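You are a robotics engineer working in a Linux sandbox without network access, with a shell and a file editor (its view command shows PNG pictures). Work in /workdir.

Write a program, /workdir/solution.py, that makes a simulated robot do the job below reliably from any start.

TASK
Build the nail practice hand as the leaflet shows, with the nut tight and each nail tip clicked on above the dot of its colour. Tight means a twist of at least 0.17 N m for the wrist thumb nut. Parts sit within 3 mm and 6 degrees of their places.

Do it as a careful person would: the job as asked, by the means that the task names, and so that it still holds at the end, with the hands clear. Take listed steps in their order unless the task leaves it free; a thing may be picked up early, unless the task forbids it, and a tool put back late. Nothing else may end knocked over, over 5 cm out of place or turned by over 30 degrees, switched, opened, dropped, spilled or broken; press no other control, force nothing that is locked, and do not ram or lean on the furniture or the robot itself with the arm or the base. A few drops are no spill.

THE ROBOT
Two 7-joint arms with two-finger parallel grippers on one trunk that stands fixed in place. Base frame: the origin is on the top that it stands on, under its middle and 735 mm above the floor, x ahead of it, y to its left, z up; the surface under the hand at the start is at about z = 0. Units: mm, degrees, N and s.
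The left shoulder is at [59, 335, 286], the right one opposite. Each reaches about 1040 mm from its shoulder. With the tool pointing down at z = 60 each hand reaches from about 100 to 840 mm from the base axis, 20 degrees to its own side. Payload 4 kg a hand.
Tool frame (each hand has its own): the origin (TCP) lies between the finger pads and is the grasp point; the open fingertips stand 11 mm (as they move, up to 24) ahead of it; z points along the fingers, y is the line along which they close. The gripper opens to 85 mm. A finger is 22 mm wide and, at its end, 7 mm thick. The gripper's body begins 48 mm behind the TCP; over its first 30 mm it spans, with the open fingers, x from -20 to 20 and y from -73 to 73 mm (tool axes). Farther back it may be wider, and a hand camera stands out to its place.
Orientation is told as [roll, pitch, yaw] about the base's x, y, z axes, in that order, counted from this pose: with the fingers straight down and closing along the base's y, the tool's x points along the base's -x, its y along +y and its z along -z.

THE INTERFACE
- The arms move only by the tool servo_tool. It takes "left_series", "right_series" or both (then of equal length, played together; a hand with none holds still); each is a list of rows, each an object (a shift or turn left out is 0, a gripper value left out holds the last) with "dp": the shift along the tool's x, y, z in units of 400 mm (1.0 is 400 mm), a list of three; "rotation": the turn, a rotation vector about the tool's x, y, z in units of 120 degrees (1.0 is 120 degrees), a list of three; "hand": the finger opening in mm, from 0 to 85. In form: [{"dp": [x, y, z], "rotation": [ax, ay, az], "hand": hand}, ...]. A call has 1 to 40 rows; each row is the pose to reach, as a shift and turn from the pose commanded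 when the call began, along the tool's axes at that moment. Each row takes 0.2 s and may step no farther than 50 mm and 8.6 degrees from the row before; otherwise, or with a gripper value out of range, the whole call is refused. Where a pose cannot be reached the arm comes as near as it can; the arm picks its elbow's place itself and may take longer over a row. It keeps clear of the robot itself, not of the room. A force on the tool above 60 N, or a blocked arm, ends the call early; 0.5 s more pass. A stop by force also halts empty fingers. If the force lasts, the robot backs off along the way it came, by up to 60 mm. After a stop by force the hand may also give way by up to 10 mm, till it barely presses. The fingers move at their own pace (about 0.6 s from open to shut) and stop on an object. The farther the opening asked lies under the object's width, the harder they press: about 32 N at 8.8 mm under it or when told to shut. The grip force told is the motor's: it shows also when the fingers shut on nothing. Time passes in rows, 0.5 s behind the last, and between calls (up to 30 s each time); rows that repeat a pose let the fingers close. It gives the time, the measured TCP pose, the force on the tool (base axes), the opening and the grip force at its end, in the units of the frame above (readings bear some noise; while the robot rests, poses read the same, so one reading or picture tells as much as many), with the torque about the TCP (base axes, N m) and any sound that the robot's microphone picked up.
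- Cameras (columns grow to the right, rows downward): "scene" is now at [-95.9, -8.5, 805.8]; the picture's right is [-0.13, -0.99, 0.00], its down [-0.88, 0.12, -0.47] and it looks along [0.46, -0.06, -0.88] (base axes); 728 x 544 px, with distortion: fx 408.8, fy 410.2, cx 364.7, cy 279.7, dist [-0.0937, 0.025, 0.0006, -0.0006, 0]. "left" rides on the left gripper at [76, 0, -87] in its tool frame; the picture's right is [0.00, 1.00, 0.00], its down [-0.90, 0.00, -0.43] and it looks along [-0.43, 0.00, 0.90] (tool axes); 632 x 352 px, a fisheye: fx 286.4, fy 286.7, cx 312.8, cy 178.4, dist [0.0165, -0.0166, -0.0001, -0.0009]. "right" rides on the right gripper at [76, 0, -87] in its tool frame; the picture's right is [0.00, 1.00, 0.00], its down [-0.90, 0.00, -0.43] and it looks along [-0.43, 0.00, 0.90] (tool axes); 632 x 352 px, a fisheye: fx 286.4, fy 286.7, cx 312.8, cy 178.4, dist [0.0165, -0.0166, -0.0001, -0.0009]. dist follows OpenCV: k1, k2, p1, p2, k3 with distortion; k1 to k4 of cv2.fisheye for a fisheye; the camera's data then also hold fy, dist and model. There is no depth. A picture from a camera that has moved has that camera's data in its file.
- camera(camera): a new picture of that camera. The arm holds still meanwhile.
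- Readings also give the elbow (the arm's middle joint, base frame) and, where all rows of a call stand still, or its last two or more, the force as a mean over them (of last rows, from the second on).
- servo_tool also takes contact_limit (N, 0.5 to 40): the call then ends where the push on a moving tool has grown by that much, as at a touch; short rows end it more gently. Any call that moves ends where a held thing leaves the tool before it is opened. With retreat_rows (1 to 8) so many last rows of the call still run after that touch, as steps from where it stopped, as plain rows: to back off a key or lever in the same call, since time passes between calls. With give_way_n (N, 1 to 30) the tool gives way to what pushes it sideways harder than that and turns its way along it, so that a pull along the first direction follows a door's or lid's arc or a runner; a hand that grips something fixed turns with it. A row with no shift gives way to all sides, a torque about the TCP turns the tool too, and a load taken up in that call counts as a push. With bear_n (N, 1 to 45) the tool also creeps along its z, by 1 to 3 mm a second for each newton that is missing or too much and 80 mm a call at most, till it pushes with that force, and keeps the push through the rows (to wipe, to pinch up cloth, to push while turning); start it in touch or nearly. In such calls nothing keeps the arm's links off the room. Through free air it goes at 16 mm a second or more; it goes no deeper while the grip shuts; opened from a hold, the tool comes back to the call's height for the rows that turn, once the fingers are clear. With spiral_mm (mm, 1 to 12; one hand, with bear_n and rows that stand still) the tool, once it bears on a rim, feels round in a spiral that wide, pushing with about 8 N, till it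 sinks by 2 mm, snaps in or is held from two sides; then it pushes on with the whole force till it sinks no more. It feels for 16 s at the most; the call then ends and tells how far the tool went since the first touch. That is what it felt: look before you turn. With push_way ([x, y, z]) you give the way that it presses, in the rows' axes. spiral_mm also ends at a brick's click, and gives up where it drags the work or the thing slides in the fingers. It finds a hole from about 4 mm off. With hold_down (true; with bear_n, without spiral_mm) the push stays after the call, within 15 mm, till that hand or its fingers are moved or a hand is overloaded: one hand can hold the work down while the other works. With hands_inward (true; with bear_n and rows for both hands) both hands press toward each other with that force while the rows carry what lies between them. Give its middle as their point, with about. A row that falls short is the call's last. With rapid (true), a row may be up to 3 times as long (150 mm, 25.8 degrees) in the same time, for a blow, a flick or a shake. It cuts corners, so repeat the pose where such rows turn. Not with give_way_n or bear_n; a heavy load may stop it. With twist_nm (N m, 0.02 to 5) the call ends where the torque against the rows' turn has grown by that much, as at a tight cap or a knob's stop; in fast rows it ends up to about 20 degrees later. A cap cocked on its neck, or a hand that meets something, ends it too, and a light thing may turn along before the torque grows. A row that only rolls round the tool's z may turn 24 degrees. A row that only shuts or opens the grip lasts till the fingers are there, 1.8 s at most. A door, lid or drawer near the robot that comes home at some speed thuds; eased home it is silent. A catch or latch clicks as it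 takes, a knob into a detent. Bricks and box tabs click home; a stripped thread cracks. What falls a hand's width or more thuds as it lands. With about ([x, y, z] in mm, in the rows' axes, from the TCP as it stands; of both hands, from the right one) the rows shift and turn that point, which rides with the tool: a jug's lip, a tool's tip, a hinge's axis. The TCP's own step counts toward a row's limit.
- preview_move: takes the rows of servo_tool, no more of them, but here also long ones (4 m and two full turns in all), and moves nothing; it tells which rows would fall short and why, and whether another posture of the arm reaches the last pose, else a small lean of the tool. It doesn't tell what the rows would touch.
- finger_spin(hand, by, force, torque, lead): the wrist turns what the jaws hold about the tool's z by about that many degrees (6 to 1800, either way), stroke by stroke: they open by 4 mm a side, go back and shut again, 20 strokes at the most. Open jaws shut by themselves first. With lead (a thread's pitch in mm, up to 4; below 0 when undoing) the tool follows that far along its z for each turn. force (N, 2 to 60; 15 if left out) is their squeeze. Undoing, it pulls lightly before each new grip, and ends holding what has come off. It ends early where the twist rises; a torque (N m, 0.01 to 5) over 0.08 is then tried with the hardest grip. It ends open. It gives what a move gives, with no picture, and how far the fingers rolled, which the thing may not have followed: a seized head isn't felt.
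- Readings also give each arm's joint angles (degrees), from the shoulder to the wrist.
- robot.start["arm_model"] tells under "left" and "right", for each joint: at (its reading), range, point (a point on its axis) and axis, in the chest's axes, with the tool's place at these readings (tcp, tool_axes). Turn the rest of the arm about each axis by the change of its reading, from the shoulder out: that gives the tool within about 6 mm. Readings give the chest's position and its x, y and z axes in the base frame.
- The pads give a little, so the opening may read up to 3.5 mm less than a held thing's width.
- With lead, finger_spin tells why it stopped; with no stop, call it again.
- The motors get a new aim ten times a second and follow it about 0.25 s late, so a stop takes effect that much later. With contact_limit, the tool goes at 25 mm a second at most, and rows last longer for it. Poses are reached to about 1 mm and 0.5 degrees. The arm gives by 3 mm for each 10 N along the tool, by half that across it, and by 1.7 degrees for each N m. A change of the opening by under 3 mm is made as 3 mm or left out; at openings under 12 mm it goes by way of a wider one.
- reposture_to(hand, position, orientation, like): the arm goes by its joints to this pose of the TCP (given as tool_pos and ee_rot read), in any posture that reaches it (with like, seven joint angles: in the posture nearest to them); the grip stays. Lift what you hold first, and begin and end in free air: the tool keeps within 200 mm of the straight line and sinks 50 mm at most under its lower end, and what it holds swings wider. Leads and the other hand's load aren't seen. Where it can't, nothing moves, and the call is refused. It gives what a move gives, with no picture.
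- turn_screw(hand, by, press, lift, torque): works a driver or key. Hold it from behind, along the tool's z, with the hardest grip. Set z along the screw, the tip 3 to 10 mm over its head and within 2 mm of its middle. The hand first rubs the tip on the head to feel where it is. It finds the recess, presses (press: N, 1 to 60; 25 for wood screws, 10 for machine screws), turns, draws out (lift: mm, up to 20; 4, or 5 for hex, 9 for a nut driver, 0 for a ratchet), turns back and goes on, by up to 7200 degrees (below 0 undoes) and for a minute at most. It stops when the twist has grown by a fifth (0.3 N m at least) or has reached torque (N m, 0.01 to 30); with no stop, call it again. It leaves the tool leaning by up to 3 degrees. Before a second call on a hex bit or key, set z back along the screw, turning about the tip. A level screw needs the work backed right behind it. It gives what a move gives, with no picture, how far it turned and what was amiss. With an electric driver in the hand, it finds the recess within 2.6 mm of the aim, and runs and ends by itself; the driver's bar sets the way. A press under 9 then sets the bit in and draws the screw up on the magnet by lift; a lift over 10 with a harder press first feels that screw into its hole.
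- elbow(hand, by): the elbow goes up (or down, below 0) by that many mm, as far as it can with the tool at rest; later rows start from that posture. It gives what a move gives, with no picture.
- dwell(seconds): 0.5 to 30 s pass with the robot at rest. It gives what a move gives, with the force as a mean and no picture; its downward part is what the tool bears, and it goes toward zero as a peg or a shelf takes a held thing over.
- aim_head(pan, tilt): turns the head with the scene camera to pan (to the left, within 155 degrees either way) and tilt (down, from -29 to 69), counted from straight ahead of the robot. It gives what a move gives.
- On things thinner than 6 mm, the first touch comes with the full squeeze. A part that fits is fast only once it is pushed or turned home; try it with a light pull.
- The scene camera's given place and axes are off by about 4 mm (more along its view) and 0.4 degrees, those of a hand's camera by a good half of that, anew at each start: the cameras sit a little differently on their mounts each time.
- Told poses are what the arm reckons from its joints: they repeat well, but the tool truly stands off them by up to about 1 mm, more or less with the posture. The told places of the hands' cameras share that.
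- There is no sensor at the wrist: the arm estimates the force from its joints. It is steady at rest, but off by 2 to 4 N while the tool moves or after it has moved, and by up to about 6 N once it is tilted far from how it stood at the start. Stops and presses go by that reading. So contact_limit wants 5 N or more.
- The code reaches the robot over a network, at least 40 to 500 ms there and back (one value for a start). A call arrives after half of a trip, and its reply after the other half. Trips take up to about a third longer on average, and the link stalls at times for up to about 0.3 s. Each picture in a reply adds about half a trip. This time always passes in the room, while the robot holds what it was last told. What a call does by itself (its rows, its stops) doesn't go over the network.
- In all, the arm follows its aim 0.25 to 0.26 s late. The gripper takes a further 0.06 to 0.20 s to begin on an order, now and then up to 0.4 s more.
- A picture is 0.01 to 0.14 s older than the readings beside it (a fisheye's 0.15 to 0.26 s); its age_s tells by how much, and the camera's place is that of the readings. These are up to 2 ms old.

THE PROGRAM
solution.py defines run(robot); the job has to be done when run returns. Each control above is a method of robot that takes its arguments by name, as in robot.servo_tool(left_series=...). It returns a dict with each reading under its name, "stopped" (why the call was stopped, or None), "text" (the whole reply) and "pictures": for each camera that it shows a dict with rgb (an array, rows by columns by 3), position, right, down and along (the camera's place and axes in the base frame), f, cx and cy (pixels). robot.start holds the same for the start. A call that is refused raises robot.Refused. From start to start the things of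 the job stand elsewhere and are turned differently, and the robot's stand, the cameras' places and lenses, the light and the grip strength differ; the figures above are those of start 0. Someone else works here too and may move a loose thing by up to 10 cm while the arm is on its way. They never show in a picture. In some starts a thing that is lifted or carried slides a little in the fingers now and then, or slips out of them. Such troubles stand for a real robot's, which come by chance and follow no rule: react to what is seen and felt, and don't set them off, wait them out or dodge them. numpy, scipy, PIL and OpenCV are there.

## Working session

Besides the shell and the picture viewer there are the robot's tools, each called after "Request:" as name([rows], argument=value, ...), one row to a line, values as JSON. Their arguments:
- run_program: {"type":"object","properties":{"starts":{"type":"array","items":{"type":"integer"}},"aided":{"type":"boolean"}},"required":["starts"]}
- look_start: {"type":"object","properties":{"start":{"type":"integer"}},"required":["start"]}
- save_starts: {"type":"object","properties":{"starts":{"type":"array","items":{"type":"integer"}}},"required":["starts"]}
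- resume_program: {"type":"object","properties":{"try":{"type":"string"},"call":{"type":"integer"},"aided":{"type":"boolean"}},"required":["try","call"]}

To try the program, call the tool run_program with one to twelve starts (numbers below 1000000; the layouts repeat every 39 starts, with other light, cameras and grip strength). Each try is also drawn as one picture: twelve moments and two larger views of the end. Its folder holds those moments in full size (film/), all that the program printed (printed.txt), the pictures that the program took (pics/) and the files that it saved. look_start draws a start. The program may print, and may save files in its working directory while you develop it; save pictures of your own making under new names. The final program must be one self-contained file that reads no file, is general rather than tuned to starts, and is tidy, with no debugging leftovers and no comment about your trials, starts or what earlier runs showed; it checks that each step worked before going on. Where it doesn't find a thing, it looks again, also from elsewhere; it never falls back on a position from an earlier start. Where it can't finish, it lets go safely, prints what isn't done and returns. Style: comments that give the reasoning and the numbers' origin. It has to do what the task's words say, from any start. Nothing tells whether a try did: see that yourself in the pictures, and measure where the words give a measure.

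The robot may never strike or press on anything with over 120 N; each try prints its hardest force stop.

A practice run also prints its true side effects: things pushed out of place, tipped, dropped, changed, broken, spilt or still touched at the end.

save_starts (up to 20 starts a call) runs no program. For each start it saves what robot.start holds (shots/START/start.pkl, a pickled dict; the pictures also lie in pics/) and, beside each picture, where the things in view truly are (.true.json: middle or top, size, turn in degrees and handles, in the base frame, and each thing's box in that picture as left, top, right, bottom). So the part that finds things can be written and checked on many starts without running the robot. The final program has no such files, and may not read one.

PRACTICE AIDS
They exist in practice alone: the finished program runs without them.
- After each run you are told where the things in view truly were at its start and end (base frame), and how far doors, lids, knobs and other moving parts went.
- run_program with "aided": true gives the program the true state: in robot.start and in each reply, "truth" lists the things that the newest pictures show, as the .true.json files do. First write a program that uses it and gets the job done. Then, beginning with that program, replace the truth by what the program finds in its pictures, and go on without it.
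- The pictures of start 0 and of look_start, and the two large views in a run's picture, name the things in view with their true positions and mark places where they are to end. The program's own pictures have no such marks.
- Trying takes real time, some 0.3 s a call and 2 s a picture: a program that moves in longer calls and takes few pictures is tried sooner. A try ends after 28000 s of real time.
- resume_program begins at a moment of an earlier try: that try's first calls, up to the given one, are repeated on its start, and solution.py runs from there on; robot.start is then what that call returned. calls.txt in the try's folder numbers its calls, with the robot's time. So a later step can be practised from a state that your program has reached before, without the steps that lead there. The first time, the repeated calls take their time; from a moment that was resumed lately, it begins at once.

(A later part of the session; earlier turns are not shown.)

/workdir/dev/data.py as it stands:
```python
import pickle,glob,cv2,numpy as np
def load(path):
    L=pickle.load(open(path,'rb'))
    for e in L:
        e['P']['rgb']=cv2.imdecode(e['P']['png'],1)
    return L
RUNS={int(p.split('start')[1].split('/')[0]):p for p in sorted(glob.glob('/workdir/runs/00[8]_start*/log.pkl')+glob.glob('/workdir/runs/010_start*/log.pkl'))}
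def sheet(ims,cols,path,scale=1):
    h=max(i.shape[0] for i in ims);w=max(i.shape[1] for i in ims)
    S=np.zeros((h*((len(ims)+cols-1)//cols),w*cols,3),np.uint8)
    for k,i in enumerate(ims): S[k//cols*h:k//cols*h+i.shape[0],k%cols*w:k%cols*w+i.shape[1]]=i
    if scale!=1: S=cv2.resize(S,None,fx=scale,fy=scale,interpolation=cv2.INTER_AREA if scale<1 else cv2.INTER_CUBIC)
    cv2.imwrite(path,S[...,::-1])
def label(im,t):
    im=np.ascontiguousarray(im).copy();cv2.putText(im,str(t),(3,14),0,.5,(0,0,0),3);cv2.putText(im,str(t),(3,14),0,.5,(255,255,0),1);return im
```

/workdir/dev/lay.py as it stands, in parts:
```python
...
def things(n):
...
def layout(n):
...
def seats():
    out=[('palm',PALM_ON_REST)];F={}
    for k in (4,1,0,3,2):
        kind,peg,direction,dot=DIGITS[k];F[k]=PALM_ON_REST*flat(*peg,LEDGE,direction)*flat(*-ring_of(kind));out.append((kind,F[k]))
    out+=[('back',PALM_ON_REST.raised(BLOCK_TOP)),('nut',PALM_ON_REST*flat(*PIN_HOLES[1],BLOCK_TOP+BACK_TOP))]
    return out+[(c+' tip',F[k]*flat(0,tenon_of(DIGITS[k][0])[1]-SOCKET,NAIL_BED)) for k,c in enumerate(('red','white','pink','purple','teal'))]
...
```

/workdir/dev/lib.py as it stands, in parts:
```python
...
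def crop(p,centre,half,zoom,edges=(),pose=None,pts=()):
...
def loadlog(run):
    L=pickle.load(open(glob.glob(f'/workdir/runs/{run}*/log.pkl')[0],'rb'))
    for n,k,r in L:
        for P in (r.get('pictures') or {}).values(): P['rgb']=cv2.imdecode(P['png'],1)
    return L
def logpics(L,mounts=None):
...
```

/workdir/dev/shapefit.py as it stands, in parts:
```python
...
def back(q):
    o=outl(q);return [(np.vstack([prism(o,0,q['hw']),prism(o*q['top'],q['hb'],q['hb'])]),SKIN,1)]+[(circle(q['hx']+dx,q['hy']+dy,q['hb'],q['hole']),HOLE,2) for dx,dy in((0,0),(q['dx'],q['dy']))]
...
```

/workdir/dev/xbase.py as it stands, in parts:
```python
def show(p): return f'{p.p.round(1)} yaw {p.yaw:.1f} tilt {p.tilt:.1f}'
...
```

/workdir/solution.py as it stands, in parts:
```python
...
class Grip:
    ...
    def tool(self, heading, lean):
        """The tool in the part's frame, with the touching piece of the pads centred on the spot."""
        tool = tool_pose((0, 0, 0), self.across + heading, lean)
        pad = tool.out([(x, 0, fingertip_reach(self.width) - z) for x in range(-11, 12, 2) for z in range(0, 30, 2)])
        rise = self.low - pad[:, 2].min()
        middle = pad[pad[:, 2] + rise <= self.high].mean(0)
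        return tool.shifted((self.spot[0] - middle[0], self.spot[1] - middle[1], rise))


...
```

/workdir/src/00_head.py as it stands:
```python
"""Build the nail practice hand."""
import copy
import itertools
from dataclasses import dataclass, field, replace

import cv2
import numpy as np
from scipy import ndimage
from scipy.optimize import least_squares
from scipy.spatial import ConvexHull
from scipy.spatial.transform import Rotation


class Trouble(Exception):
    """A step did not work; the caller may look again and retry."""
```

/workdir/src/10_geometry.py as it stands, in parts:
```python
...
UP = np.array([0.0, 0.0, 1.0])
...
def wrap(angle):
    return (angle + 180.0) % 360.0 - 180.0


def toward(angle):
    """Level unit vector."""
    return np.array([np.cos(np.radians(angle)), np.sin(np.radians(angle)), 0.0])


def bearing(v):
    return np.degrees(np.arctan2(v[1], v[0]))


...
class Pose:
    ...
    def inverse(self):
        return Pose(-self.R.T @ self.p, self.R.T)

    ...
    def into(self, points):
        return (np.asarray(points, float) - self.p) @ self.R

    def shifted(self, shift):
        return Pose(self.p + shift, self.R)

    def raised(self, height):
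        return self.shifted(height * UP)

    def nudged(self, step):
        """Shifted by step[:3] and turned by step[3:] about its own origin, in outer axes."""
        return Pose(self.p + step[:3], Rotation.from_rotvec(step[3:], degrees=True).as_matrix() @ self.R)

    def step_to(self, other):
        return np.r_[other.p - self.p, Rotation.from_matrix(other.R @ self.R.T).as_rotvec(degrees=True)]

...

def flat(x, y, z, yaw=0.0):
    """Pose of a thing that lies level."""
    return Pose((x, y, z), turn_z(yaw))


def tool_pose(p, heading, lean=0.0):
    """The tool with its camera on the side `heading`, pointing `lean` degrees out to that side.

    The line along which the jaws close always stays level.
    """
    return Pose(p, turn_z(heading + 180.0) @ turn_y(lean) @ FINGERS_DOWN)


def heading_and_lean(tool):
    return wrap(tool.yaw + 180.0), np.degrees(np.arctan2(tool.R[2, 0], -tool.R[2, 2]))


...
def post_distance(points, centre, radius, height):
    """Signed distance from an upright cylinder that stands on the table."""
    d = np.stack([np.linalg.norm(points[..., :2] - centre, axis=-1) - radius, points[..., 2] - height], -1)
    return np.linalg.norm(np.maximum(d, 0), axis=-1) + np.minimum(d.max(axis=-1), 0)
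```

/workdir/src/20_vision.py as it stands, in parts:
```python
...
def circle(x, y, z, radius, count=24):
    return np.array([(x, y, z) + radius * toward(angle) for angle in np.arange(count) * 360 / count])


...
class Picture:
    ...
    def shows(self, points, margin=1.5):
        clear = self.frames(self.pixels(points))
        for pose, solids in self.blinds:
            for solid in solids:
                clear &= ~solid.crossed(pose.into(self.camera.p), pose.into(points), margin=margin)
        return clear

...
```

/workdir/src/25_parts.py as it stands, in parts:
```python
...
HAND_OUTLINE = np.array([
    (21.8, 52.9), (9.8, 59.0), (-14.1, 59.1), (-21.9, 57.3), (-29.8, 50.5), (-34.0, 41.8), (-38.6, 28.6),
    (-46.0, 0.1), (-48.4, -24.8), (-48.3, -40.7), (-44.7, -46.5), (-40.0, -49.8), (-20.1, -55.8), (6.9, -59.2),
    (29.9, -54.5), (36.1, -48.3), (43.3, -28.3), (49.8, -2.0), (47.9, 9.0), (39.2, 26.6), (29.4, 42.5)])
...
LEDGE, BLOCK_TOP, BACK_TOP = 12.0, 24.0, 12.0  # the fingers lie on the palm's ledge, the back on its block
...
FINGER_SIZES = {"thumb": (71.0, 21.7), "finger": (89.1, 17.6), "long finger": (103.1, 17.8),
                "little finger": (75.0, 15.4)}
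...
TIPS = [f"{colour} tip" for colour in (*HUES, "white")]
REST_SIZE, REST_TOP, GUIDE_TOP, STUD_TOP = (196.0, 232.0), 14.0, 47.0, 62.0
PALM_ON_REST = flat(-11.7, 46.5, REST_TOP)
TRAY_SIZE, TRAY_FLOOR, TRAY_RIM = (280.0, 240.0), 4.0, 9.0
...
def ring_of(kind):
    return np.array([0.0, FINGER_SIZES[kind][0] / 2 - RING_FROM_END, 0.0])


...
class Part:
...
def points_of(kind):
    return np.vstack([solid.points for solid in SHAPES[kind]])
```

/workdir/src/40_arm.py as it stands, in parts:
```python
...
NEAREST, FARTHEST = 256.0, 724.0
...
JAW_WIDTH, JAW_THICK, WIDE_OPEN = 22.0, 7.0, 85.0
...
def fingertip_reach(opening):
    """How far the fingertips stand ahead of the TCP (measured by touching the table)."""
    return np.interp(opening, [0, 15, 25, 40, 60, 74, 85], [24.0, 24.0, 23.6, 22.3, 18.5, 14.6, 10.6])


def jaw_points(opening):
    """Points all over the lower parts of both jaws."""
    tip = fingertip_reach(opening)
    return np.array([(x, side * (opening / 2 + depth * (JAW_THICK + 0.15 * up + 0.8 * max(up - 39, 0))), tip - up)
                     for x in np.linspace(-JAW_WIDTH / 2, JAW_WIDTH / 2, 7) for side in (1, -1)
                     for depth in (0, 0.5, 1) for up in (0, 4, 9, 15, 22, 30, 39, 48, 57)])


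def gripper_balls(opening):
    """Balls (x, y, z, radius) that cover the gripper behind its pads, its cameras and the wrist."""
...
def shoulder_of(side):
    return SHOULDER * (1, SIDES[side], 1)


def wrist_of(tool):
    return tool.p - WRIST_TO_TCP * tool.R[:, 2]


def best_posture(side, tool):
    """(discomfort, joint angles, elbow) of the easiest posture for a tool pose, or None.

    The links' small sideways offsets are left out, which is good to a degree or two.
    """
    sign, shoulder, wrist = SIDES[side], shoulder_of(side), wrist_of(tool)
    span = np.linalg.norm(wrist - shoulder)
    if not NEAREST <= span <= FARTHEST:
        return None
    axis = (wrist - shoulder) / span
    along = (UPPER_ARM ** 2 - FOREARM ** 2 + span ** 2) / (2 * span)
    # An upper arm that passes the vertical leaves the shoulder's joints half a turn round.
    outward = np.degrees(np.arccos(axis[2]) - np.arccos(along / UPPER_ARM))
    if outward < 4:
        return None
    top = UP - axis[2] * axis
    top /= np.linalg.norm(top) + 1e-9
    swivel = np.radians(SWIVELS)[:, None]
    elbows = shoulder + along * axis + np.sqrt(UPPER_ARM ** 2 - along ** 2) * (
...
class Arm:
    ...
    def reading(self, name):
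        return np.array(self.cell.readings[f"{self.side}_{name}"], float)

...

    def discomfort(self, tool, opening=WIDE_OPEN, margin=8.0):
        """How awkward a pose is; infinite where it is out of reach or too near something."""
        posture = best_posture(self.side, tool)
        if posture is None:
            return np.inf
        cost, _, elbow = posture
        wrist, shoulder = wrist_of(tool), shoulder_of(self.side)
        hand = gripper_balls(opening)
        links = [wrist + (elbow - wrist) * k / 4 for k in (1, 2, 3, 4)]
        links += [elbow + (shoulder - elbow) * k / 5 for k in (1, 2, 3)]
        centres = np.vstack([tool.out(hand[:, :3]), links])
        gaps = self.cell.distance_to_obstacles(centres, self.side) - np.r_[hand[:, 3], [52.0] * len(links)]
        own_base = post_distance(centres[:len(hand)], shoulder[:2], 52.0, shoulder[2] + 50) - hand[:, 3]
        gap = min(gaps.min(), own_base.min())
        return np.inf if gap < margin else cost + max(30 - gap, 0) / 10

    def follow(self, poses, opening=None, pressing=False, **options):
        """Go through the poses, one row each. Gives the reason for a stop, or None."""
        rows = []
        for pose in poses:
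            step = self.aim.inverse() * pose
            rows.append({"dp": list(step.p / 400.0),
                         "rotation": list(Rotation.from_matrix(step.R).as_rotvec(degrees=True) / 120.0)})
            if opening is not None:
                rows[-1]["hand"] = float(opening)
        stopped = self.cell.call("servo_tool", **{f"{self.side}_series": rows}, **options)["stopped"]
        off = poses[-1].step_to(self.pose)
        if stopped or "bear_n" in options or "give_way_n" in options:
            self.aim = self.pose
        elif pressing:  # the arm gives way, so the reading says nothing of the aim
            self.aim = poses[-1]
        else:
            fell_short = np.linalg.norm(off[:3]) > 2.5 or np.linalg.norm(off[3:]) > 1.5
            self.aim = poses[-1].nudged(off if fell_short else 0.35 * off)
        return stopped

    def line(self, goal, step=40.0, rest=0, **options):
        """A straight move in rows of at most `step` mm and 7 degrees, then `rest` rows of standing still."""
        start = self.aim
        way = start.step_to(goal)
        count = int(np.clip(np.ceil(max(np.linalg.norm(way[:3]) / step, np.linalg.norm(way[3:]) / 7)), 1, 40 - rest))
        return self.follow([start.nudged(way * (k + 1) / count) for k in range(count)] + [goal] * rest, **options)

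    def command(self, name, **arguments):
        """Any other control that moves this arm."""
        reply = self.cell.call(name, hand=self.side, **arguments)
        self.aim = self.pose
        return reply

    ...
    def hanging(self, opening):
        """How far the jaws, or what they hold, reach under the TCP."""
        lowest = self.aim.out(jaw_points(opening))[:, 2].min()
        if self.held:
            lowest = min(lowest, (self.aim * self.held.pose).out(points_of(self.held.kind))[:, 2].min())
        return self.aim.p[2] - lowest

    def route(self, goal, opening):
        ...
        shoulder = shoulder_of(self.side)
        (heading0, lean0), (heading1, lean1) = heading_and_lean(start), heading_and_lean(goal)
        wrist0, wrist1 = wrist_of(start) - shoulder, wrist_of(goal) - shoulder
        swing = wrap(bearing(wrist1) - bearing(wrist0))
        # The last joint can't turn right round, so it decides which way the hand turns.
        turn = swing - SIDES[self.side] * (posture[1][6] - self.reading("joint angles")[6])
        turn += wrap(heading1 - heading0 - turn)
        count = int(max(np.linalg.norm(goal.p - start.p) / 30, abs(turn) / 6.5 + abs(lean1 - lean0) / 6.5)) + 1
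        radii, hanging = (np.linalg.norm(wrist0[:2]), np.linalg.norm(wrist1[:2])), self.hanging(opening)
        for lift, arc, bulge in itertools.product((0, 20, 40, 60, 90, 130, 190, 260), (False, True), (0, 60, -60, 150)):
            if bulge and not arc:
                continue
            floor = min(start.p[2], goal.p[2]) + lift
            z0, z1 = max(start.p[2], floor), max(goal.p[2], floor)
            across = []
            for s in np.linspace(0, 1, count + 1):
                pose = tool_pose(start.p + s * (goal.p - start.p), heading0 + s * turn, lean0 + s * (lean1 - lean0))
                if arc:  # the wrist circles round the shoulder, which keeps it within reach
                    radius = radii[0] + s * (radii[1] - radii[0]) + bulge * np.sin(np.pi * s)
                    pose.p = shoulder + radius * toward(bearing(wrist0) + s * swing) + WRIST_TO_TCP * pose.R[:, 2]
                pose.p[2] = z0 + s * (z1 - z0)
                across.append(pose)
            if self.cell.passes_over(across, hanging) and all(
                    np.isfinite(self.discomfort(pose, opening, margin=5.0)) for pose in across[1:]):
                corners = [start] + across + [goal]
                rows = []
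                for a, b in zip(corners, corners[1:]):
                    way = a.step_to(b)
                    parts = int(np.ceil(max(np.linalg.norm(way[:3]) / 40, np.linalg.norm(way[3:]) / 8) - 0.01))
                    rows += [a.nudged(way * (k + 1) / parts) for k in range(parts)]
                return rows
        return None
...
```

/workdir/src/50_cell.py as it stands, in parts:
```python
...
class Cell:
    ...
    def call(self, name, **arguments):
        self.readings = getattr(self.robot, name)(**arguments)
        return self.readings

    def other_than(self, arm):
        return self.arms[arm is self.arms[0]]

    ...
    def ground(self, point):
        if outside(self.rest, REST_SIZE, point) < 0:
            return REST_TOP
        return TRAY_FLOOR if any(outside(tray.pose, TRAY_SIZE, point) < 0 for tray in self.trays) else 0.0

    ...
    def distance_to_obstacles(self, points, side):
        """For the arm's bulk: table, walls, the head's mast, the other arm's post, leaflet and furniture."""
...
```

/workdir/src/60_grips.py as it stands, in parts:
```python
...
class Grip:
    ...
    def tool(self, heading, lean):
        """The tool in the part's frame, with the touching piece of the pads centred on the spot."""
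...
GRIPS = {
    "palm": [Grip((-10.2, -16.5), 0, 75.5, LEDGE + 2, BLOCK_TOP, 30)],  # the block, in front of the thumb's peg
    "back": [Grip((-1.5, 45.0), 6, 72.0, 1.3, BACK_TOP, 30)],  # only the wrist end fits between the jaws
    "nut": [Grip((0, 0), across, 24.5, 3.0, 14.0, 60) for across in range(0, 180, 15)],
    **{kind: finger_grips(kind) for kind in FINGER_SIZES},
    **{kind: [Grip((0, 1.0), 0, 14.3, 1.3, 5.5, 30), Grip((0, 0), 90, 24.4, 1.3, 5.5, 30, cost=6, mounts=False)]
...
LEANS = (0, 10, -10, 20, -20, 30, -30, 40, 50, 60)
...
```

```bash
cd /workdir/dev; cat > _a.py <<'EOF'
from lay import *
ims=[]
for n,kind in [(7,'teal tip'),(8,'red tip'),(8,'white tip'),(9,'white tip'),(9,'purple tip'),(11,'purple tip'),(14,'red tip'),(14,'purple tip'),(15,'purple tip'),(16,'long finger'),(18,'purple tip'),(22,'red tip'),(22,'pink tip'),(23,'white tip'),(23,'pink tip'),(25,'pink tip')]:
    cell=layout(n);part=[p for p in cell.loose if p.kind==kind][0]
    if 'tip' in kind: cell.loose=[p for p in cell.loose if 'tip' in p.kind]
    out=[]
    for g in GRIPS[kind]:
        reach=min(a.discomfort(part.pose*g.tool(h,l),g.width+12) for a in cell.arms for h in(90,-90) for l in LEANS if abs(l)<=g.lean)
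        gap=cell.gap((part.pose*g.tool(90,0)).out(np.vstack([jaw_points(g.width+6),jaw_points(g.width)])),but=part)
        out.append((round(float(reach),1),round(float(gap),1)))
    print(n,kind,show(part.pose) if 0 else (part.pose.p,round(part.pose.yaw)),out,[hasattr(t,'true') for t in cell.trays],cell.trays[-1].pose.into(part.pose.p).round())
    im=np.full((300,300,3),255,np.uint8);px=lambda P:np.int32((P[:,:2]-part.pose.p[:2])*(3,-3)+150)
    for pose,solids in cell.things():
        for s in solids: cv2.polylines(im,[cv2.convexHull(px(pose.out(s.points)))],True,(0,0,0))
    for g,c in zip(GRIPS[kind][:2],((255,0,0),(0,0,255))):
        J=jaw_points(g.width+6);J=J[J[:,2]>J[:,2].max()-5]
        for sd in(1,-1): cv2.polylines(im,[cv2.convexHull(px((part.pose*g.tool(90,0)).out(J[J[:,1]*sd>0])))],True,c)
    ims.append(label(im,f'{n} {kind}'))
sheet(ims,4,'../tmp/a.png')
EOF
python _a.py
```

```text
7 teal tip (array([ 255., -222.,    0.]), -100) [(0.2, -1.9), (0.2, -3.7)] [True, True] [ 137. -130.    0.]
8 red tip (array([281.,  -7.,   4.]), 149) [(0.2, -2.4), (0.2, -2.0)] [True, True] [ -78. -104.    4.]
8 white tip (array([ 301., -208.,    4.]), -65) [(0.2, -2.0), (0.2, -2.5)] [True, True] [123. -84.   4.]
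9 white tip (array([ 281., -164.,    4.]), -65) [(0.2, -2.4), (0.2, -2.2)] [True, True] [  79. -104.    4.]
9 purple tip (array([ 312., -235.,    0.]), 104) [(0.2, -2.4), (0.2, -2.4)] [True, True] [150. -73.   0.]
11 purple tip (array([286., -50.,   4.]), -29) [(0.2, -2.4), (0.2, -2.4)] [True, True] [ -42. -107.    4.]
14 red tip (array([176., -77.,   4.]), -176) [(0.2, -2.3), (0.2, -2.3)] [False, False] [  9. 108.   4.]
14 purple tip (array([ 158., -225.,    0.]), -86) [(0.2, -2.4), (0.2, -3.7)] [False, False] [-139.  126.    0.]
15 purple tip (array([118.,  59.,   4.]), 10) [(1.2, -2.3), (0.2, -3.7)] [False, False] [124. -97.   4.]
16 long finger (array([ 476., -235.,    0.]), -86) [(0.2, -2.4), (0.2, -2.4), (0.2, -2.0), (0.2, -3.2)] [False, True] [150.  91.   0.]
18 purple tip (array([151.,  33.,   4.]), 39) [(0.3, -1.8), (0.2, -2.4)] [False, False] [-117.   68.    4.]
22 red tip (array([297., -26.,   4.]), 64) [(0.2, -2.5), (0.2, -2.4)] [False, True] [ -62. -102.    4.]
22 pink tip (array([299.,  27.,   4.]), -62) [(0.2, -3.1), (0.2, -2.5)] [False, True] [-116. -102.    4.]
23 white tip (array([118.,  91.,   0.]), -87) [(0.2, -3.4), (0.2, -1.7)] [False, True] [ 147. -126.    0.]
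23 pink tip (array([160.,  64.,   4.]), 122) [(0.2, -1.9), (0.2, -2.0)] [False, True] [105. -99.   4.]
25 pink tip (array([354.,  67.,   4.]), -68) [(0.2, -2.2), (0.2, -2.1)] [False, True] [ -89. -102.    4.]
```

View /workdir/tmp/a.png

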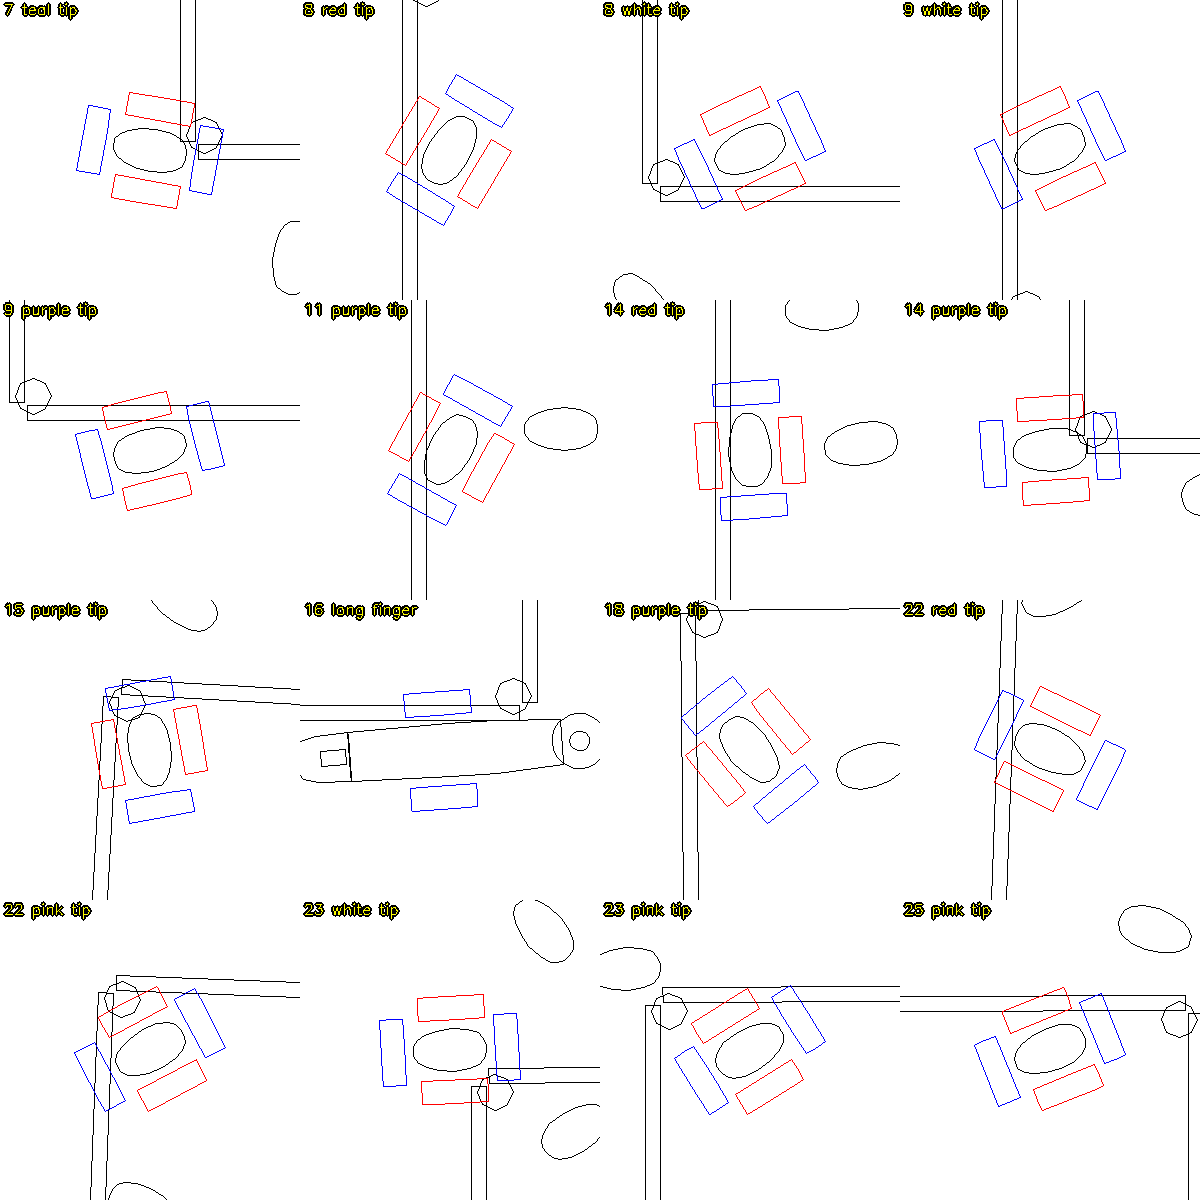

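```bash
cd /workdir
python - <<'EOF'
s=open('src/40_arm.py').read()
a=s.index('    def discomfort(');b=s.index('    def follow(')
s=s[:a]+'''    def bulk(self, tool, elbow, opening):
        """Balls (x, y, z, radius) that cover the hand and then the arm's two long links."""
        hand, wrist, shoulder = gripper_balls(opening), wrist_of(tool), shoulder_of(self.side)
        links = [wrist + (elbow - wrist) * k / 4 for k in (1, 2, 3, 4)]
        links += [elbow + (shoulder - elbow) * k / 5 for k in (1, 2, 3)]
        return np.c_[np.vstack([tool.out(hand[:, :3]), links]), np.r_[hand[:, 3], [52.0] * len(links)]]

    def discomfort(self, tool, opening=WIDE_OPEN, margin=8.0, beside=None):
        """How awkward a pose is; infinite where it is out of reach, or too near a thing or the balls `beside`."""
        posture = best_posture(self.side, tool)
        if posture is None:
            return np.inf
        balls, shoulder = self.bulk(tool, posture[2], opening), shoulder_of(self.side)
        hand = balls[:-7]
        gap = min((self.cell.distance_to_obstacles(balls[:, :3], self.side) - balls[:, 3]).min(),
                  (post_distance(hand[:, :3], shoulder[:2], 52.0, shoulder[2] + 50) - hand[:, 3]).min())
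        if beside is not None:
            gap = min(gap, (cdist(balls[:, :3], beside[:, :3]) - balls[:, 3:] - beside[:, 3]).min())
        return np.inf if gap < margin else posture[0] + max(30 - gap, 0) / 10

    def rows(self, poses, opening=None):
        steps = [self.aim.inverse() * pose for pose in poses]
        return [{"dp": list(step.p / 400.0), **({} if opening is None else {"hand": float(opening)}),
                 "rotation": list(Rotation.from_matrix(step.R).as_rotvec(degrees=True) / 120.0)} for step in steps]

'''+s[b:]
a=s.index('        rows = []\n        for pose in poses:');b=s.index('        off = poses[-1].step_to')
s=s[:a]+'''        stopped = self.cell.call("servo_tool", **{f"{self.side}_series": self.rows(poses, opening)}, **options)["stopped"]
'''+s[b:]
a=s.index('        start = self.aim\n        way = start.step_to(goal)');b=s.index('    def command(')
s=s[:a]+'''        return self.follow(between(self.aim, goal, step, most=40 - rest) + [goal] * rest, **options)

'''+s[b:]
a=s.index('                rows = []\n                for a, b in zip');b=s.index('        return None\n\n    def travel')
s=s[:a]+'''                return [row for a, b in zip(corners, corners[1:]) if np.abs(a.step_to(b)).max() > 0.01
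                        for row in between(a, b, 40.0, 8.0)]
'''+s[b:]
s=s.replace('''hanging(opening)
        for lift''','''hanging(opening)
        other = self.cell.other_than(self)
        beside = other.bulk(other.pose, other.reading("elbow"), other.opening)
        for lift''').replace("self.discomfort(pose, opening, margin=5.0)","self.discomfort(pose, opening, 5.0, beside)")
open('src/40_arm.py','w').write(s)
s=open('src/00_head.py').read().replace('from scipy.spatial.transform','from scipy.spatial.distance import cdist\nfrom scipy.spatial.transform');open('src/00_head.py','w').write(s)
s=open('src/10_geometry.py').read()
s=s.replace('def flat(','''def between(start, goal, step, turn=7.0, most=1000):
    """Poses on the straight way to the goal, at most `step` mm and `turn` degrees apart."""
    way = start.step_to(goal)
    count = int(np.clip(np.ceil(max(np.linalg.norm(way[:3]) / step, np.linalg.norm(way[3:]) / turn)), 1, most))
    return [start.nudged(way * (k + 1) / count) for k in range(count)]


def flat(''').rstrip()+'\n'
open('src/10_geometry.py','w').write(s)
EOF
cat > src/60_grips.py <<'EOF'


# --------------------------------------------------------------------------
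# Ways to hold the parts: pinched, pressed from above to slide them, or clamped between both hands
# --------------------------------------------------------------------------
@dataclass
class Hold:
    arm: Arm
    tool: Pose  # in the part's frame
    width: float  # between the jaws
    cost: float
    mounts: bool = True  # else it is good only for setting the part down elsewhere


@dataclass
class Pinch:
    spot: tuple  # between the jaws, in the part's frame
    across: float  # direction in which the jaws close
    width: float
    low: float  # the jaws touch from this height over the part's underside ...
    high: float  # ... up to this one
    lean: float  # the most that the tool may lean
    cost: float = 0.0

    def tool(self, heading, lean):
        """The tool in the part's frame, with the touching piece of the pads centred on the spot."""
        tool = tool_pose((0, 0, 0), self.across + heading, lean)
        pad = tool.out([(x, 0, fingertip_reach(self.width) - z) for x in range(-11, 12, 2) for z in range(0, 30, 2)])
        rise = self.low - pad[:, 2].min()
        middle = pad[pad[:, 2] + rise <= self.high].mean(0)
        return tool.shifted((self.spot[0] - middle[0], self.spot[1] - middle[1], rise))


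def waist_of(kind):
    """Where a finger is highest and has room for the jaws: between the palm and the cradle."""
    return 0.0, ring_of(kind)[1] - 0.45 * FINGER_SIZES[kind][0]


# The higher pinches clear a tray's rim. The back has none: it is wider than the jaws open,
# and they squeeze it out where it tapers.
PINCHES = {
    "palm": [Pinch((-10.4, -16.0), 0, 75.5, LEDGE + 2, BLOCK_TOP, 30)],  # the block, in front of the thumb's peg
    "back": [],
    "nut": [Pinch((0, 0), across, 24.5, low, 14.0, 60, low - 3) for across in range(0, 180, 30) for low in (3.0, 6.5)],
    **{kind: [Pinch(waist_of(kind), 0, width, 3.0, 13.0, 40), Pinch(waist_of(kind), 0, width, 6.5, 13.0, 20, 4)]
       for kind, (_, width) in FINGER_SIZES.items()},
    **{kind: [Pinch((0, 1.0), 0, 14.3, 1.3, 5.5, 20)] for kind in TIPS},
}
# Spot on the top, opening of the jaws (wide apart they also turn the part), most lean.
PRESSES = {
    "palm": ((-10, 12, BLOCK_TOP), 40.0, 60), "back": ((0, -3, BACK_TOP), 60.0, 60), "nut": ((0, 0, 14.0), 0.0, 60),
    **{kind: ((*waist_of(kind), 16.0), 0.0, 20) for kind in FINGER_SIZES},
    **{kind: ((0, 0, 8.0), 0.0, 10) for kind in TIPS},
}
# Direction, and offset from the middle, of the lines along which the back has opposite sides within 10 degrees.
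CLAMP_LINES = [(0, 0), (170, 0), (160, 0), (110, -3), (100, 0), (90, 3), (80, 6), (70, 8), (60, 12)]
CLAMP_OPENING = 24.0
LEANS = (0, 10, -10, 20, -20, 30, -30, 40, 50, 58)


def pinches(cell, kind):
    """The nut is spun about the tool's own axis, so only an upright hold mounts it."""
    return [Hold(arm, pinch.tool(heading, lean), pinch.width, pinch.cost + abs(lean) / 5, kind != "nut" or lean == 0)
            for pinch in PINCHES[kind] for heading in (90, -90) for lean in LEANS if abs(lean) <= pinch.lean
            for arm in cell.arms]


def presses(cell, kind):
    spot, opening, most = PRESSES[kind]
    holds = []
    for heading, lean in itertools.product(range(0, 360, 15), [lean for lean in LEANS if abs(lean) <= most]):
        tool = tool_pose((0, 0, 0), heading, lean)
        jaws = tool.out(jaw_points(opening))
        touch = jaws[jaws[:, 2] < jaws[:, 2].min() + 0.1].mean(0)
        holds += [Hold(arm, tool.shifted(spot - touch), opening, abs(lean) / 5) for arm in cell.arms]
    return holds


def clamps(arm, direction, offset):
    """Holds on one edge of the back: both jaws of a hand touch it with their sides, like a V block."""
    sides, out = ConvexHull(HAND_OUTLINE).equations, toward(direction)
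    ahead = sides[sides[:, :2] @ out[:2] > 1e-6]
    starts = np.array([(0, -3, 0) + (offset + way * CLAMP_OPENING / 2) * toward(direction + 90) for way in (-1, 1)])
    ends = np.array([p - out * np.max((ahead[:, :2] @ p[:2] + ahead[:, 2]) / (ahead[:, :2] @ out[:2])) for p in starts])
    normal, holds = bearing(ends[1] - ends[0]) - 90, []
    for lean, roll, camera_in in itertools.product((0, 10, 15, 20), (0, 5, -5, 8, -8, 12, -12), (True, False)):
        tool = tool_pose((0, 0, 0), normal + 180, lean) if camera_in else tool_pose((0, 0, 0), normal, -lean)
        tool = tool.nudged(np.r_[0, 0, 0, roll * toward(normal)])
        jaws = tool.out(jaw_points(CLAMP_OPENING))
        corners = jaws[::9]  # the fingertips
        inner = corners[corners @ toward(normal) < (corners @ toward(normal)).min() + 0.1]
        rise = 1.3 - jaws[:, 2].min()
        if inner[:, 2].max() + rise < BACK_TOP - 2:  # leaning lifts the touching corners toward the back's top
            shift = (ends.mean(0) - inner.mean(0)) * (1, 1, 0) + rise * UP
            holds.append(Hold(arm, tool.shifted(shift), CLAMP_OPENING, lean / 10 + abs(roll) / 4, camera_in))
    return holds


def jaw_gap(cell, part, tool, width, play):
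    """Between other things and the jaws, from `play` wider than their hold to closed on it."""
    return cell.gap(tool.out(np.vstack([jaw_points(min(width + play, WIDE_OPEN)), jaw_points(width)])), but=part)


def usable(cell, part, pose, holds, play=6.0, margin=1.0):
    """The holds that an arm can take or leave with the part at this pose, easiest first."""
    found = []
    for hold in holds:
        tool, opening = pose * hold.tool, min(hold.width + 2 * play, WIDE_OPEN)
        cost = hold.arm.discomfort(tool, opening)
        if np.isfinite(cost):
            cost = max(cost, hold.arm.discomfort(tool.raised(45), opening))
        if np.isfinite(cost) and jaw_gap(cell, part, tool, hold.width, play) > margin:
            found.append(replace(hold, cost=hold.cost + cost))
    return sorted(found, key=lambda hold: hold.cost)
EOF
cat > src/65_plan.py <<'EOF'


# --------------------------------------------------------------------------
# Planning: how a part gets to its seat, and where it has to lie first if it can't go straight there
# --------------------------------------------------------------------------
CARRY_HEIGHT = STUD_TOP + 8  # of a part's underside over the rest


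def footprint(kind):
    """Points round a part's outline, at a height that meets the rims and all other parts."""
    corners = points_of(kind)[:, :2]
    corners = corners[ConvexHull(corners).vertices]
    rim = np.vstack([np.linspace(a, b, int(np.linalg.norm(b - a) / 7) + 1, endpoint=False)
                     for a, b in zip(corners, np.roll(corners, -1, 0))])
    return np.c_[rim, np.full(len(rim), 4.5)]


def effort(start, goal):
    """Of moving a part about, in the units of an arm's discomfort."""
    return np.linalg.norm(goal.p - start.p) / 30 + abs(wrap(goal.yaw - start.yaw)) / 20


def cheapest(start, poses, cost_of, enough=12):
    """(cost, pose) of the best of the `enough` nearest poses that have a finite cost."""
    costs = ((effort(start, pose) + cost_of(pose), pose) for pose in sorted(poses, key=lambda p: effort(start, p)))
    found = itertools.islice((pair for pair in costs if np.isfinite(pair[0])), enough)
    return min(found, key=lambda pair: pair[0], default=(np.inf, None))


def carry_poses(start, seat):
    """Of the back, from where it lies to over its seat."""
    lifted, over = (pose.raised(CARRY_HEIGHT - pose.p[2]) for pose in (start, seat))
    return [lifted] + between(lifted, over, 40.0)


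class Errand:
    """The ways to bring one loose part to its seat (a pose in the rest's frame)."""

    def __init__(self, cell, part, seat):
        self.cell, self.part, self.seat, self.outline = cell, part, cell.rest * seat, footprint(part.kind)
        self.pinches = pinches(cell, part.kind)
        self.mounting = usable(cell, part, self.seat, [hold for hold in self.pinches if hold.mounts], margin=0.3)
        self.clamps = []
        if part.kind == "back":
            for (direction, offset), arms in itertools.product(CLAMP_LINES, (cell.arms, cell.arms[::-1])):
                ends = clamps(arms[0], direction, offset), clamps(arms[1], direction + 180, -offset)
                self.clamps.append([usable(cell, part, self.seat.raised(6), holds, play=0) for holds in ends])

    def direct(self, pose, margin):
        """(cost, holds) for taking the part from this pose straight to its seat."""
        best = np.inf, []
        for hold in usable(self.cell, self.part, pose, self.mounting, margin=margin)[:1]:
            best = hold.cost, [hold]
        pairs = []
        for ends in self.clamps:
            spans = [[np.linalg.norm(pose.out(wrist_of(hold.tool)) - shoulder_of(hold.arm.side)) for hold in holds]
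                     for holds in ends]
            if all(min(span, default=np.inf) < FARTHEST for span in spans):
                first, second = (usable(self.cell, self.part, pose, holds, 0, margin + 3)[:4] for holds in ends)
                # The hand that leads has its camera over the back.
                pairs += [(a, b) if a.mounts else (b, a) for a in first for b in second if a.mounts or b.mounts]
        for lead, mate in sorted(pairs, key=lambda pair: pair[0].cost + pair[1].cost)[:40]:
            costs = (self.both_hands(step, lead, mate) for step in [pose, self.seat] + carry_poses(pose, self.seat))
            if all(np.isfinite(cost) for cost in costs):
                return lead.cost + mate.cost, [lead, mate]
        return best

    @staticmethod
    def both_hands(pose, lead, mate):
        tool = pose * mate.tool
        if np.isinf(mate.arm.discomfort(tool, mate.width)):
            return np.inf
        beside = mate.arm.bulk(tool, best_posture(mate.arm.side, tool)[2], mate.width)
        return lead.arm.discomfort(pose * lead.tool, lead.width, beside=beside)

    def room(self, pose):
        return self.cell.gap(pose.out(self.outline), but=self.part)

    def spots(self):
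        """Poses all over the trays."""
        return [tray.pose * flat(x, y, TRAY_FLOOR, yaw) for tray in self.cell.trays
                for x in range(-90, 91, 30) for y in range(-75, 76, 30) for yaw in range(0, 360, 30)]

    def stopover(self, holds):
        """(hold, pose): where one of the holds can set the part down so that it can go straight on from there."""
        def cost_of(pose):
            found = self.room(pose) > 6 and usable(self.cell, self.part, pose, holds, play=12, margin=5)
            return found[0].cost + self.direct(pose, margin=5)[0] if found else np.inf

        pose = cheapest(self.part.pose, self.spots(), cost_of, enough=40)[1]
        return pose and (usable(self.cell, self.part, pose, holds, play=12, margin=5)[0], pose)

    def slide_goal(self):
        """The nearest pose that the part can be slid to in a straight line and be taken from."""
        cell, start, large = self.cell, self.part.pose, self.part.kind in ("palm", "back")
        least = min(self.room(start) - 0.5, 3.0)

        def cost_of(pose):
            if cell.ground(pose.p) != cell.ground(start.p) or self.room(pose) < 4:
                return np.inf
            if large:
                cost = self.direct(pose, margin=2)[0]
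            else:  # a stopover can follow
                cost = min((hold.cost for hold in usable(cell, self.part, pose, self.pinches, 10, 4)), default=np.inf)
            free = np.isfinite(cost) and all(self.room(step) > least for step in between(start, pose, 8.0, 6.0))
            return cost if free else np.inf

        shifts, turns = (range(-196, 197, 14), range(-150, 151, 15)) if large else (range(-42, 43, 6), [0])
        return cheapest(start, [start.nudged(np.array([x, y, 0, 0, 0, turn]))
                                for x in shifts for y in shifts for turn in turns], cost_of)[1]

    def stroke(self, goal):
        """(hold, poses): the press that slides the part farthest toward the goal."""
        steps = between(self.part.pose, goal, 10.0, 5.0)
        holds = usable(self.cell, self.part, self.part.pose, presses(self.cell, self.part.kind), play=0, margin=0.5)
        best = None
        for count, step in enumerate(steps, 1):
            onward = [replace(hold, cost=hold.cost + cost / len(steps)) for hold in holds
                      if np.isfinite(cost := hold.arm.discomfort(step * hold.tool, hold.width))]
            if not onward:
                break
            holds, best = onward, (min(onward, key=lambda hold: hold.cost), steps[:count])
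        return best
EOF
cat > dev/t_plan.py <<'EOF'
from lay import *
import sys
def hs(h,pose): 
    t=pose*h.tool;return f"{h.arm.side[0]}({heading_and_lean(t)[0]:.0f},{heading_and_lean(t)[1]:.0f},r{np.degrees(np.arcsin(t.R[2,1])):.0f})"
for n in map(int,sys.argv[1:]):
    cell=layout(n);t0=time.time();print('==',n,flush=True)
    for kind,seat in seats():
        c=[p for p in cell.loose if p.kind==kind]
        if not c: cell.built.append(Part(kind,seat));continue
        part=c[0];msg=[];t1=time.time();E=Errand(cell,part,seat)
        for k in range(8):
            cost,holds=E.direct(part.pose,2.0)
            if holds:
                if msg or kind=='back': msg.append(f'take {cost:.0f} '+' '.join(hs(h,part.pose) for h in holds)+f' turn {wrap(E.seat.yaw-part.pose.yaw):.0f}')
                break
            H=usable(cell,part,part.pose,E.pinches,margin=2.0);so=H and E.stopover(H[:8])
            if so: msg.append(f'stage {hs(so[0],part.pose)}->{so[1].p[:2].round()} {wrap(so[1].yaw-part.pose.yaw):.0f}');part.pose=so[1];continue
            goal=E.slide_goal();st=goal and E.stroke(goal)
            if not st: msg.append('STUCK '+('no stroke' if goal else 'no goal'));break
            msg.append(f'slide {hs(st[0],part.pose)} {part.pose.step_to(st[1][-1])[[0,1,5]].round()}');part.pose=st[1][-1]
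        if msg: print('  ',kind,*msg,f'{time.time()-t1:.0f}s',sep=' | ',flush=True)
        cell.loose.remove(part);part.pose=seat;cell.built.append(part)
EOF
cd dev; (OMP_NUM_THREADS=1 timeout 550 python t_plan.py 0 2 3 6 13 15 18 > ../tmp/p1.txt 2>&1 &); OMP_NUM_THREADS=1 timeout 550 python t_plan.py 10 1 4 5 7 9 16 21; cat ../tmp/p1.txt
```

```text
== 10
   | back | slide l(-88,0,r0) [-14. -84.   0.] | take 4 r(77,20,r0) l(77,-10,r0) turn -3 | 8s
   | nut | stage l(30,-30,r0)->[319. 444.] 2 | take 1 l(-148,0,r0) turn 147 | 4s
   | pink tip | slide l(157,0,r0) [12.  0.  0.] | take 1 r(-113,0,r0) turn 118 | 2s
   | teal tip | slide l(40,0,r0) [-12.  12.   0.] | take 5 l(130,-20,r0) turn -157 | 1s
== 1
   | back | slide l(-93,0,r0) [-28. -98.   0.] | take 5 r(72,20,r0) l(72,-10,r0) turn 6 | 8s
   | pink tip | slide l(-10,0,r0) [18.  0.  0.] | take 0 r(80,0,r0) turn -71 | 2s
== 4
   | back | slide l(-78,0,r0) [ 14. -56.   0.] | take 4 r(87,20,r0) l(87,-10,r0) turn -99 | 8s
   | nut | stage l(36,-10,r0)->[276. 516.] 6 | take 0 l(72,0,r0) turn -159 | 4s
== 5
   | finger | slide r(93,0,r0) [  0. -12.   0.] | take 0 r(-177,0,r0) turn -156 | 4s
   | back | slide l(75,0,r0) [ -28. -126.  -60.] | take 5 r(99,20,r0) l(105,0,r0) turn -99 | 15s
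   | red tip | slide l(-4,0,r0) [12. 18.  0.] | take 2 l(131,0,r0) turn -69 | 1s
   | white tip | slide l(13,0,r0) [ 18. -12.   0.] | take 2 r(103,0,r0) turn -76 | 3s
== 7
   | back | slide l(-100,0,r0) [-28. -84.   0.] | take 4 r(69,20,r0) l(68,-10,r0) turn 9 | 7s
   | teal tip | slide l(-100,0,r0) [-12.   0.   0.] | take 4 l(-10,-10,r0) turn -17 | 1s
== 9
   | back | slide l(-115,0,r0) [-42. -84.   0.] | take 4 r(62,20,r0) l(56,-10,r0) turn -58 | 8s
   | white tip | slide l(-65,0,r0) [12.  0.  0.] | take 0 r(25,0,r0) turn -87 | 1s
   | purple tip | slide l(179,0,r0) [  0. -18.   0.] | take 0 l(-166,0,r0) turn 74 | 2s
== 16
   | long finger | slide r(-86,0,r0) [  0. -18.   0.] | take 0 r(4,0,r0) turn -172 | 4s
   | back | slide l(-57,0,r0) [  42. -126.    0.] | take 7 l(-147,0,r0) r(-153,-20,r0) turn 153 | 25s
== 21
   | finger | slide r(-73,0,r0) [  0. -12.   0.] | take 1 r(17,0,r0) turn -109 | 3s
   | back | slide l(75,0,r0) [   0. -112.    0.] | take 5 r(60,20,r0) l(60,-10,r0) turn 112 | 10s
   | nut | stage l(19,-30,r0)->[332. 449.] 11 | take 0 l(-0,0,r0) turn 97 | 4s
== 0
   | palm | slide r(-10,30,r0) [ 0.  0. 45.] | take 6 l(-55,30,r0) turn 59 | 1s
   | back | STUCK no goal | 15s
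   | nut | stage l(13,20,r0)->[355.  10.] -13 | take 0 l(0,0,r0) turn 4 | 7s
   | teal tip | STUCK no stroke | 1s
== 2
   | palm | slide r(-180,-20,r0) [-14.   0. -15.] | take 6 r(-105,-20,r0) turn -166 | 1s
   | back | slide r(45,40,r0) [-89.  10. -85.] | slide r(20,20,r0) [-28.   0. -30.] | take 8 r(118,-0,r12) l(119,-15,r0) turn -66 | 34s
   | nut | stage l(-71,30,r0)->[360.  43.] -19 | take 0 l(-30,0,r0) turn 119 | 7s
   | white tip | slide r(58,0,r0) [ 0. 24.  0.] | take 2 r(148,0,r0) turn -38 | 1s
== 3
   | palm | slide r(-13,20,r0) [ 0.  0. 30.] | take 6 l(122,-30,r0) turn 152 | 1s
   | back | slide r(47,50,r0) [-94.  10. -90.] | slide r(32,20,r0) [-42.  28. -45.] | take 6 r(100,-0,r12) l(101,-20,r0) turn -43 | 27s
   | teal tip | STUCK no stroke | 1s
== 6
   | palm | slide l(-25,30,r0) [  0.   0. -30.] | take 6 r(-130,-30,r0) turn 49 | 1s
   | long finger | slide l(-87,0,r0) [ 0. 12.  0.] | take 0 l(3,0,r0) turn -78 | 4s
   | back | slide r(5,50,r0) [-140.   42.  -30.] | take 8 l(-112,0,r-12) r(-110,-20,r0) turn 49 | 19s
   | nut | stage l(-14,50,r0)->[355. -80.] 44 | take 0 l(0,0,r0) turn -81 | 7s
   | pink tip | slide r(107,0,r0) [  0. -18.   0.] | take 0 l(-163,0,r0) turn 88 | 2s
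```

```bash
cd /workdir/dev; cat ../tmp/p1.txt | tail -22; cat > _a.py <<'EOF'
from lib import *
L=loadlog('013');M={'left':np.array([2.8,.2,-.9,-.3,.1,-.1]),'right':np.array([.9,-.5,1.1,.1,.1,-.1])}
P=logpics(L,M);rest=flat(276.2,202.5,0,-90.2);ims=[]
c=(rest*PALM_ON_REST).out((-6,13,36))
for i,cam,p,T,r in P:
    if cam!='scene' and 60<i<300 and p.shows(c[None]+circle(0,0,0,30,6)).all() and np.linalg.norm(p.camera.p-c)<220:
        ims.append(label(crop(p,c,42,300),f'{i} {cam}'))
print(len(ims));sheet(ims[::max(len(ims)//15,1)][:15],5,'../tmp/a.png')
EOF
python _a.py
```

```text
== 2
   | palm | slide r(-180,-20,r0) [-14.   0. -15.] | take 6 r(-105,-20,r0) turn -166 | 1s
   | back | slide r(45,40,r0) [-89.  10. -85.] | slide r(20,20,r0) [-28.   0. -30.] | take 8 r(118,-0,r12) l(119,-15,r0) turn -66 | 34s
   | nut | stage l(-71,30,r0)->[360.  43.] -19 | take 0 l(-30,0,r0) turn 119 | 7s
   | white tip | slide r(58,0,r0) [ 0. 24.  0.] | take 2 r(148,0,r0) turn -38 | 1s
== 3
   | palm | slide r(-13,20,r0) [ 0.  0. 30.] | take 6 l(122,-30,r0) turn 152 | 1s
   | back | slide r(47,50,r0) [-94.  10. -90.] | slide r(32,20,r0) [-42.  28. -45.] | take 6 r(100,-0,r12) l(101,-20,r0) turn -43 | 27s
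   | teal tip | STUCK no stroke | 1s
== 6
   | palm | slide l(-25,30,r0) [  0.   0. -30.] | take 6 r(-130,-30,r0) turn 49 | 1s
   | long finger | slide l(-87,0,r0) [ 0. 12.  0.] | take 0 l(3,0,r0) turn -78 | 4s
   | back | slide r(5,50,r0) [-140.   42.  -30.] | take 8 l(-112,0,r-12) r(-110,-20,r0) turn 49 | 19s
   | nut | stage l(-14,50,r0)->[355. -80.] 44 | take 0 l(0,0,r0) turn -81 | 7s
   | pink tip | slide r(107,0,r0) [  0. -18.   0.] | take 0 l(-163,0,r0) turn 88 | 2s
   | teal tip | STUCK no stroke | 1s
== 13
   | palm | slide r(-180,-20,r0) [-14.   0. -15.] | take 6 r(-105,-20,r0) turn -170 | 1s
   | back | slide r(60,50,r0) [-110.   12. -105.] | slide r(15,20,r0) [-14.   0. -15.] | take 7 r(113,-0,r12) l(114,-15,r0) turn -65 | 32s
   | teal tip | STUCK no stroke | 1s
== 15
   | palm | slide r(29,20,r0) [-14.   0. -30.] | take 6 r(-121,-30,r0) turn 15 | 1s
2
```

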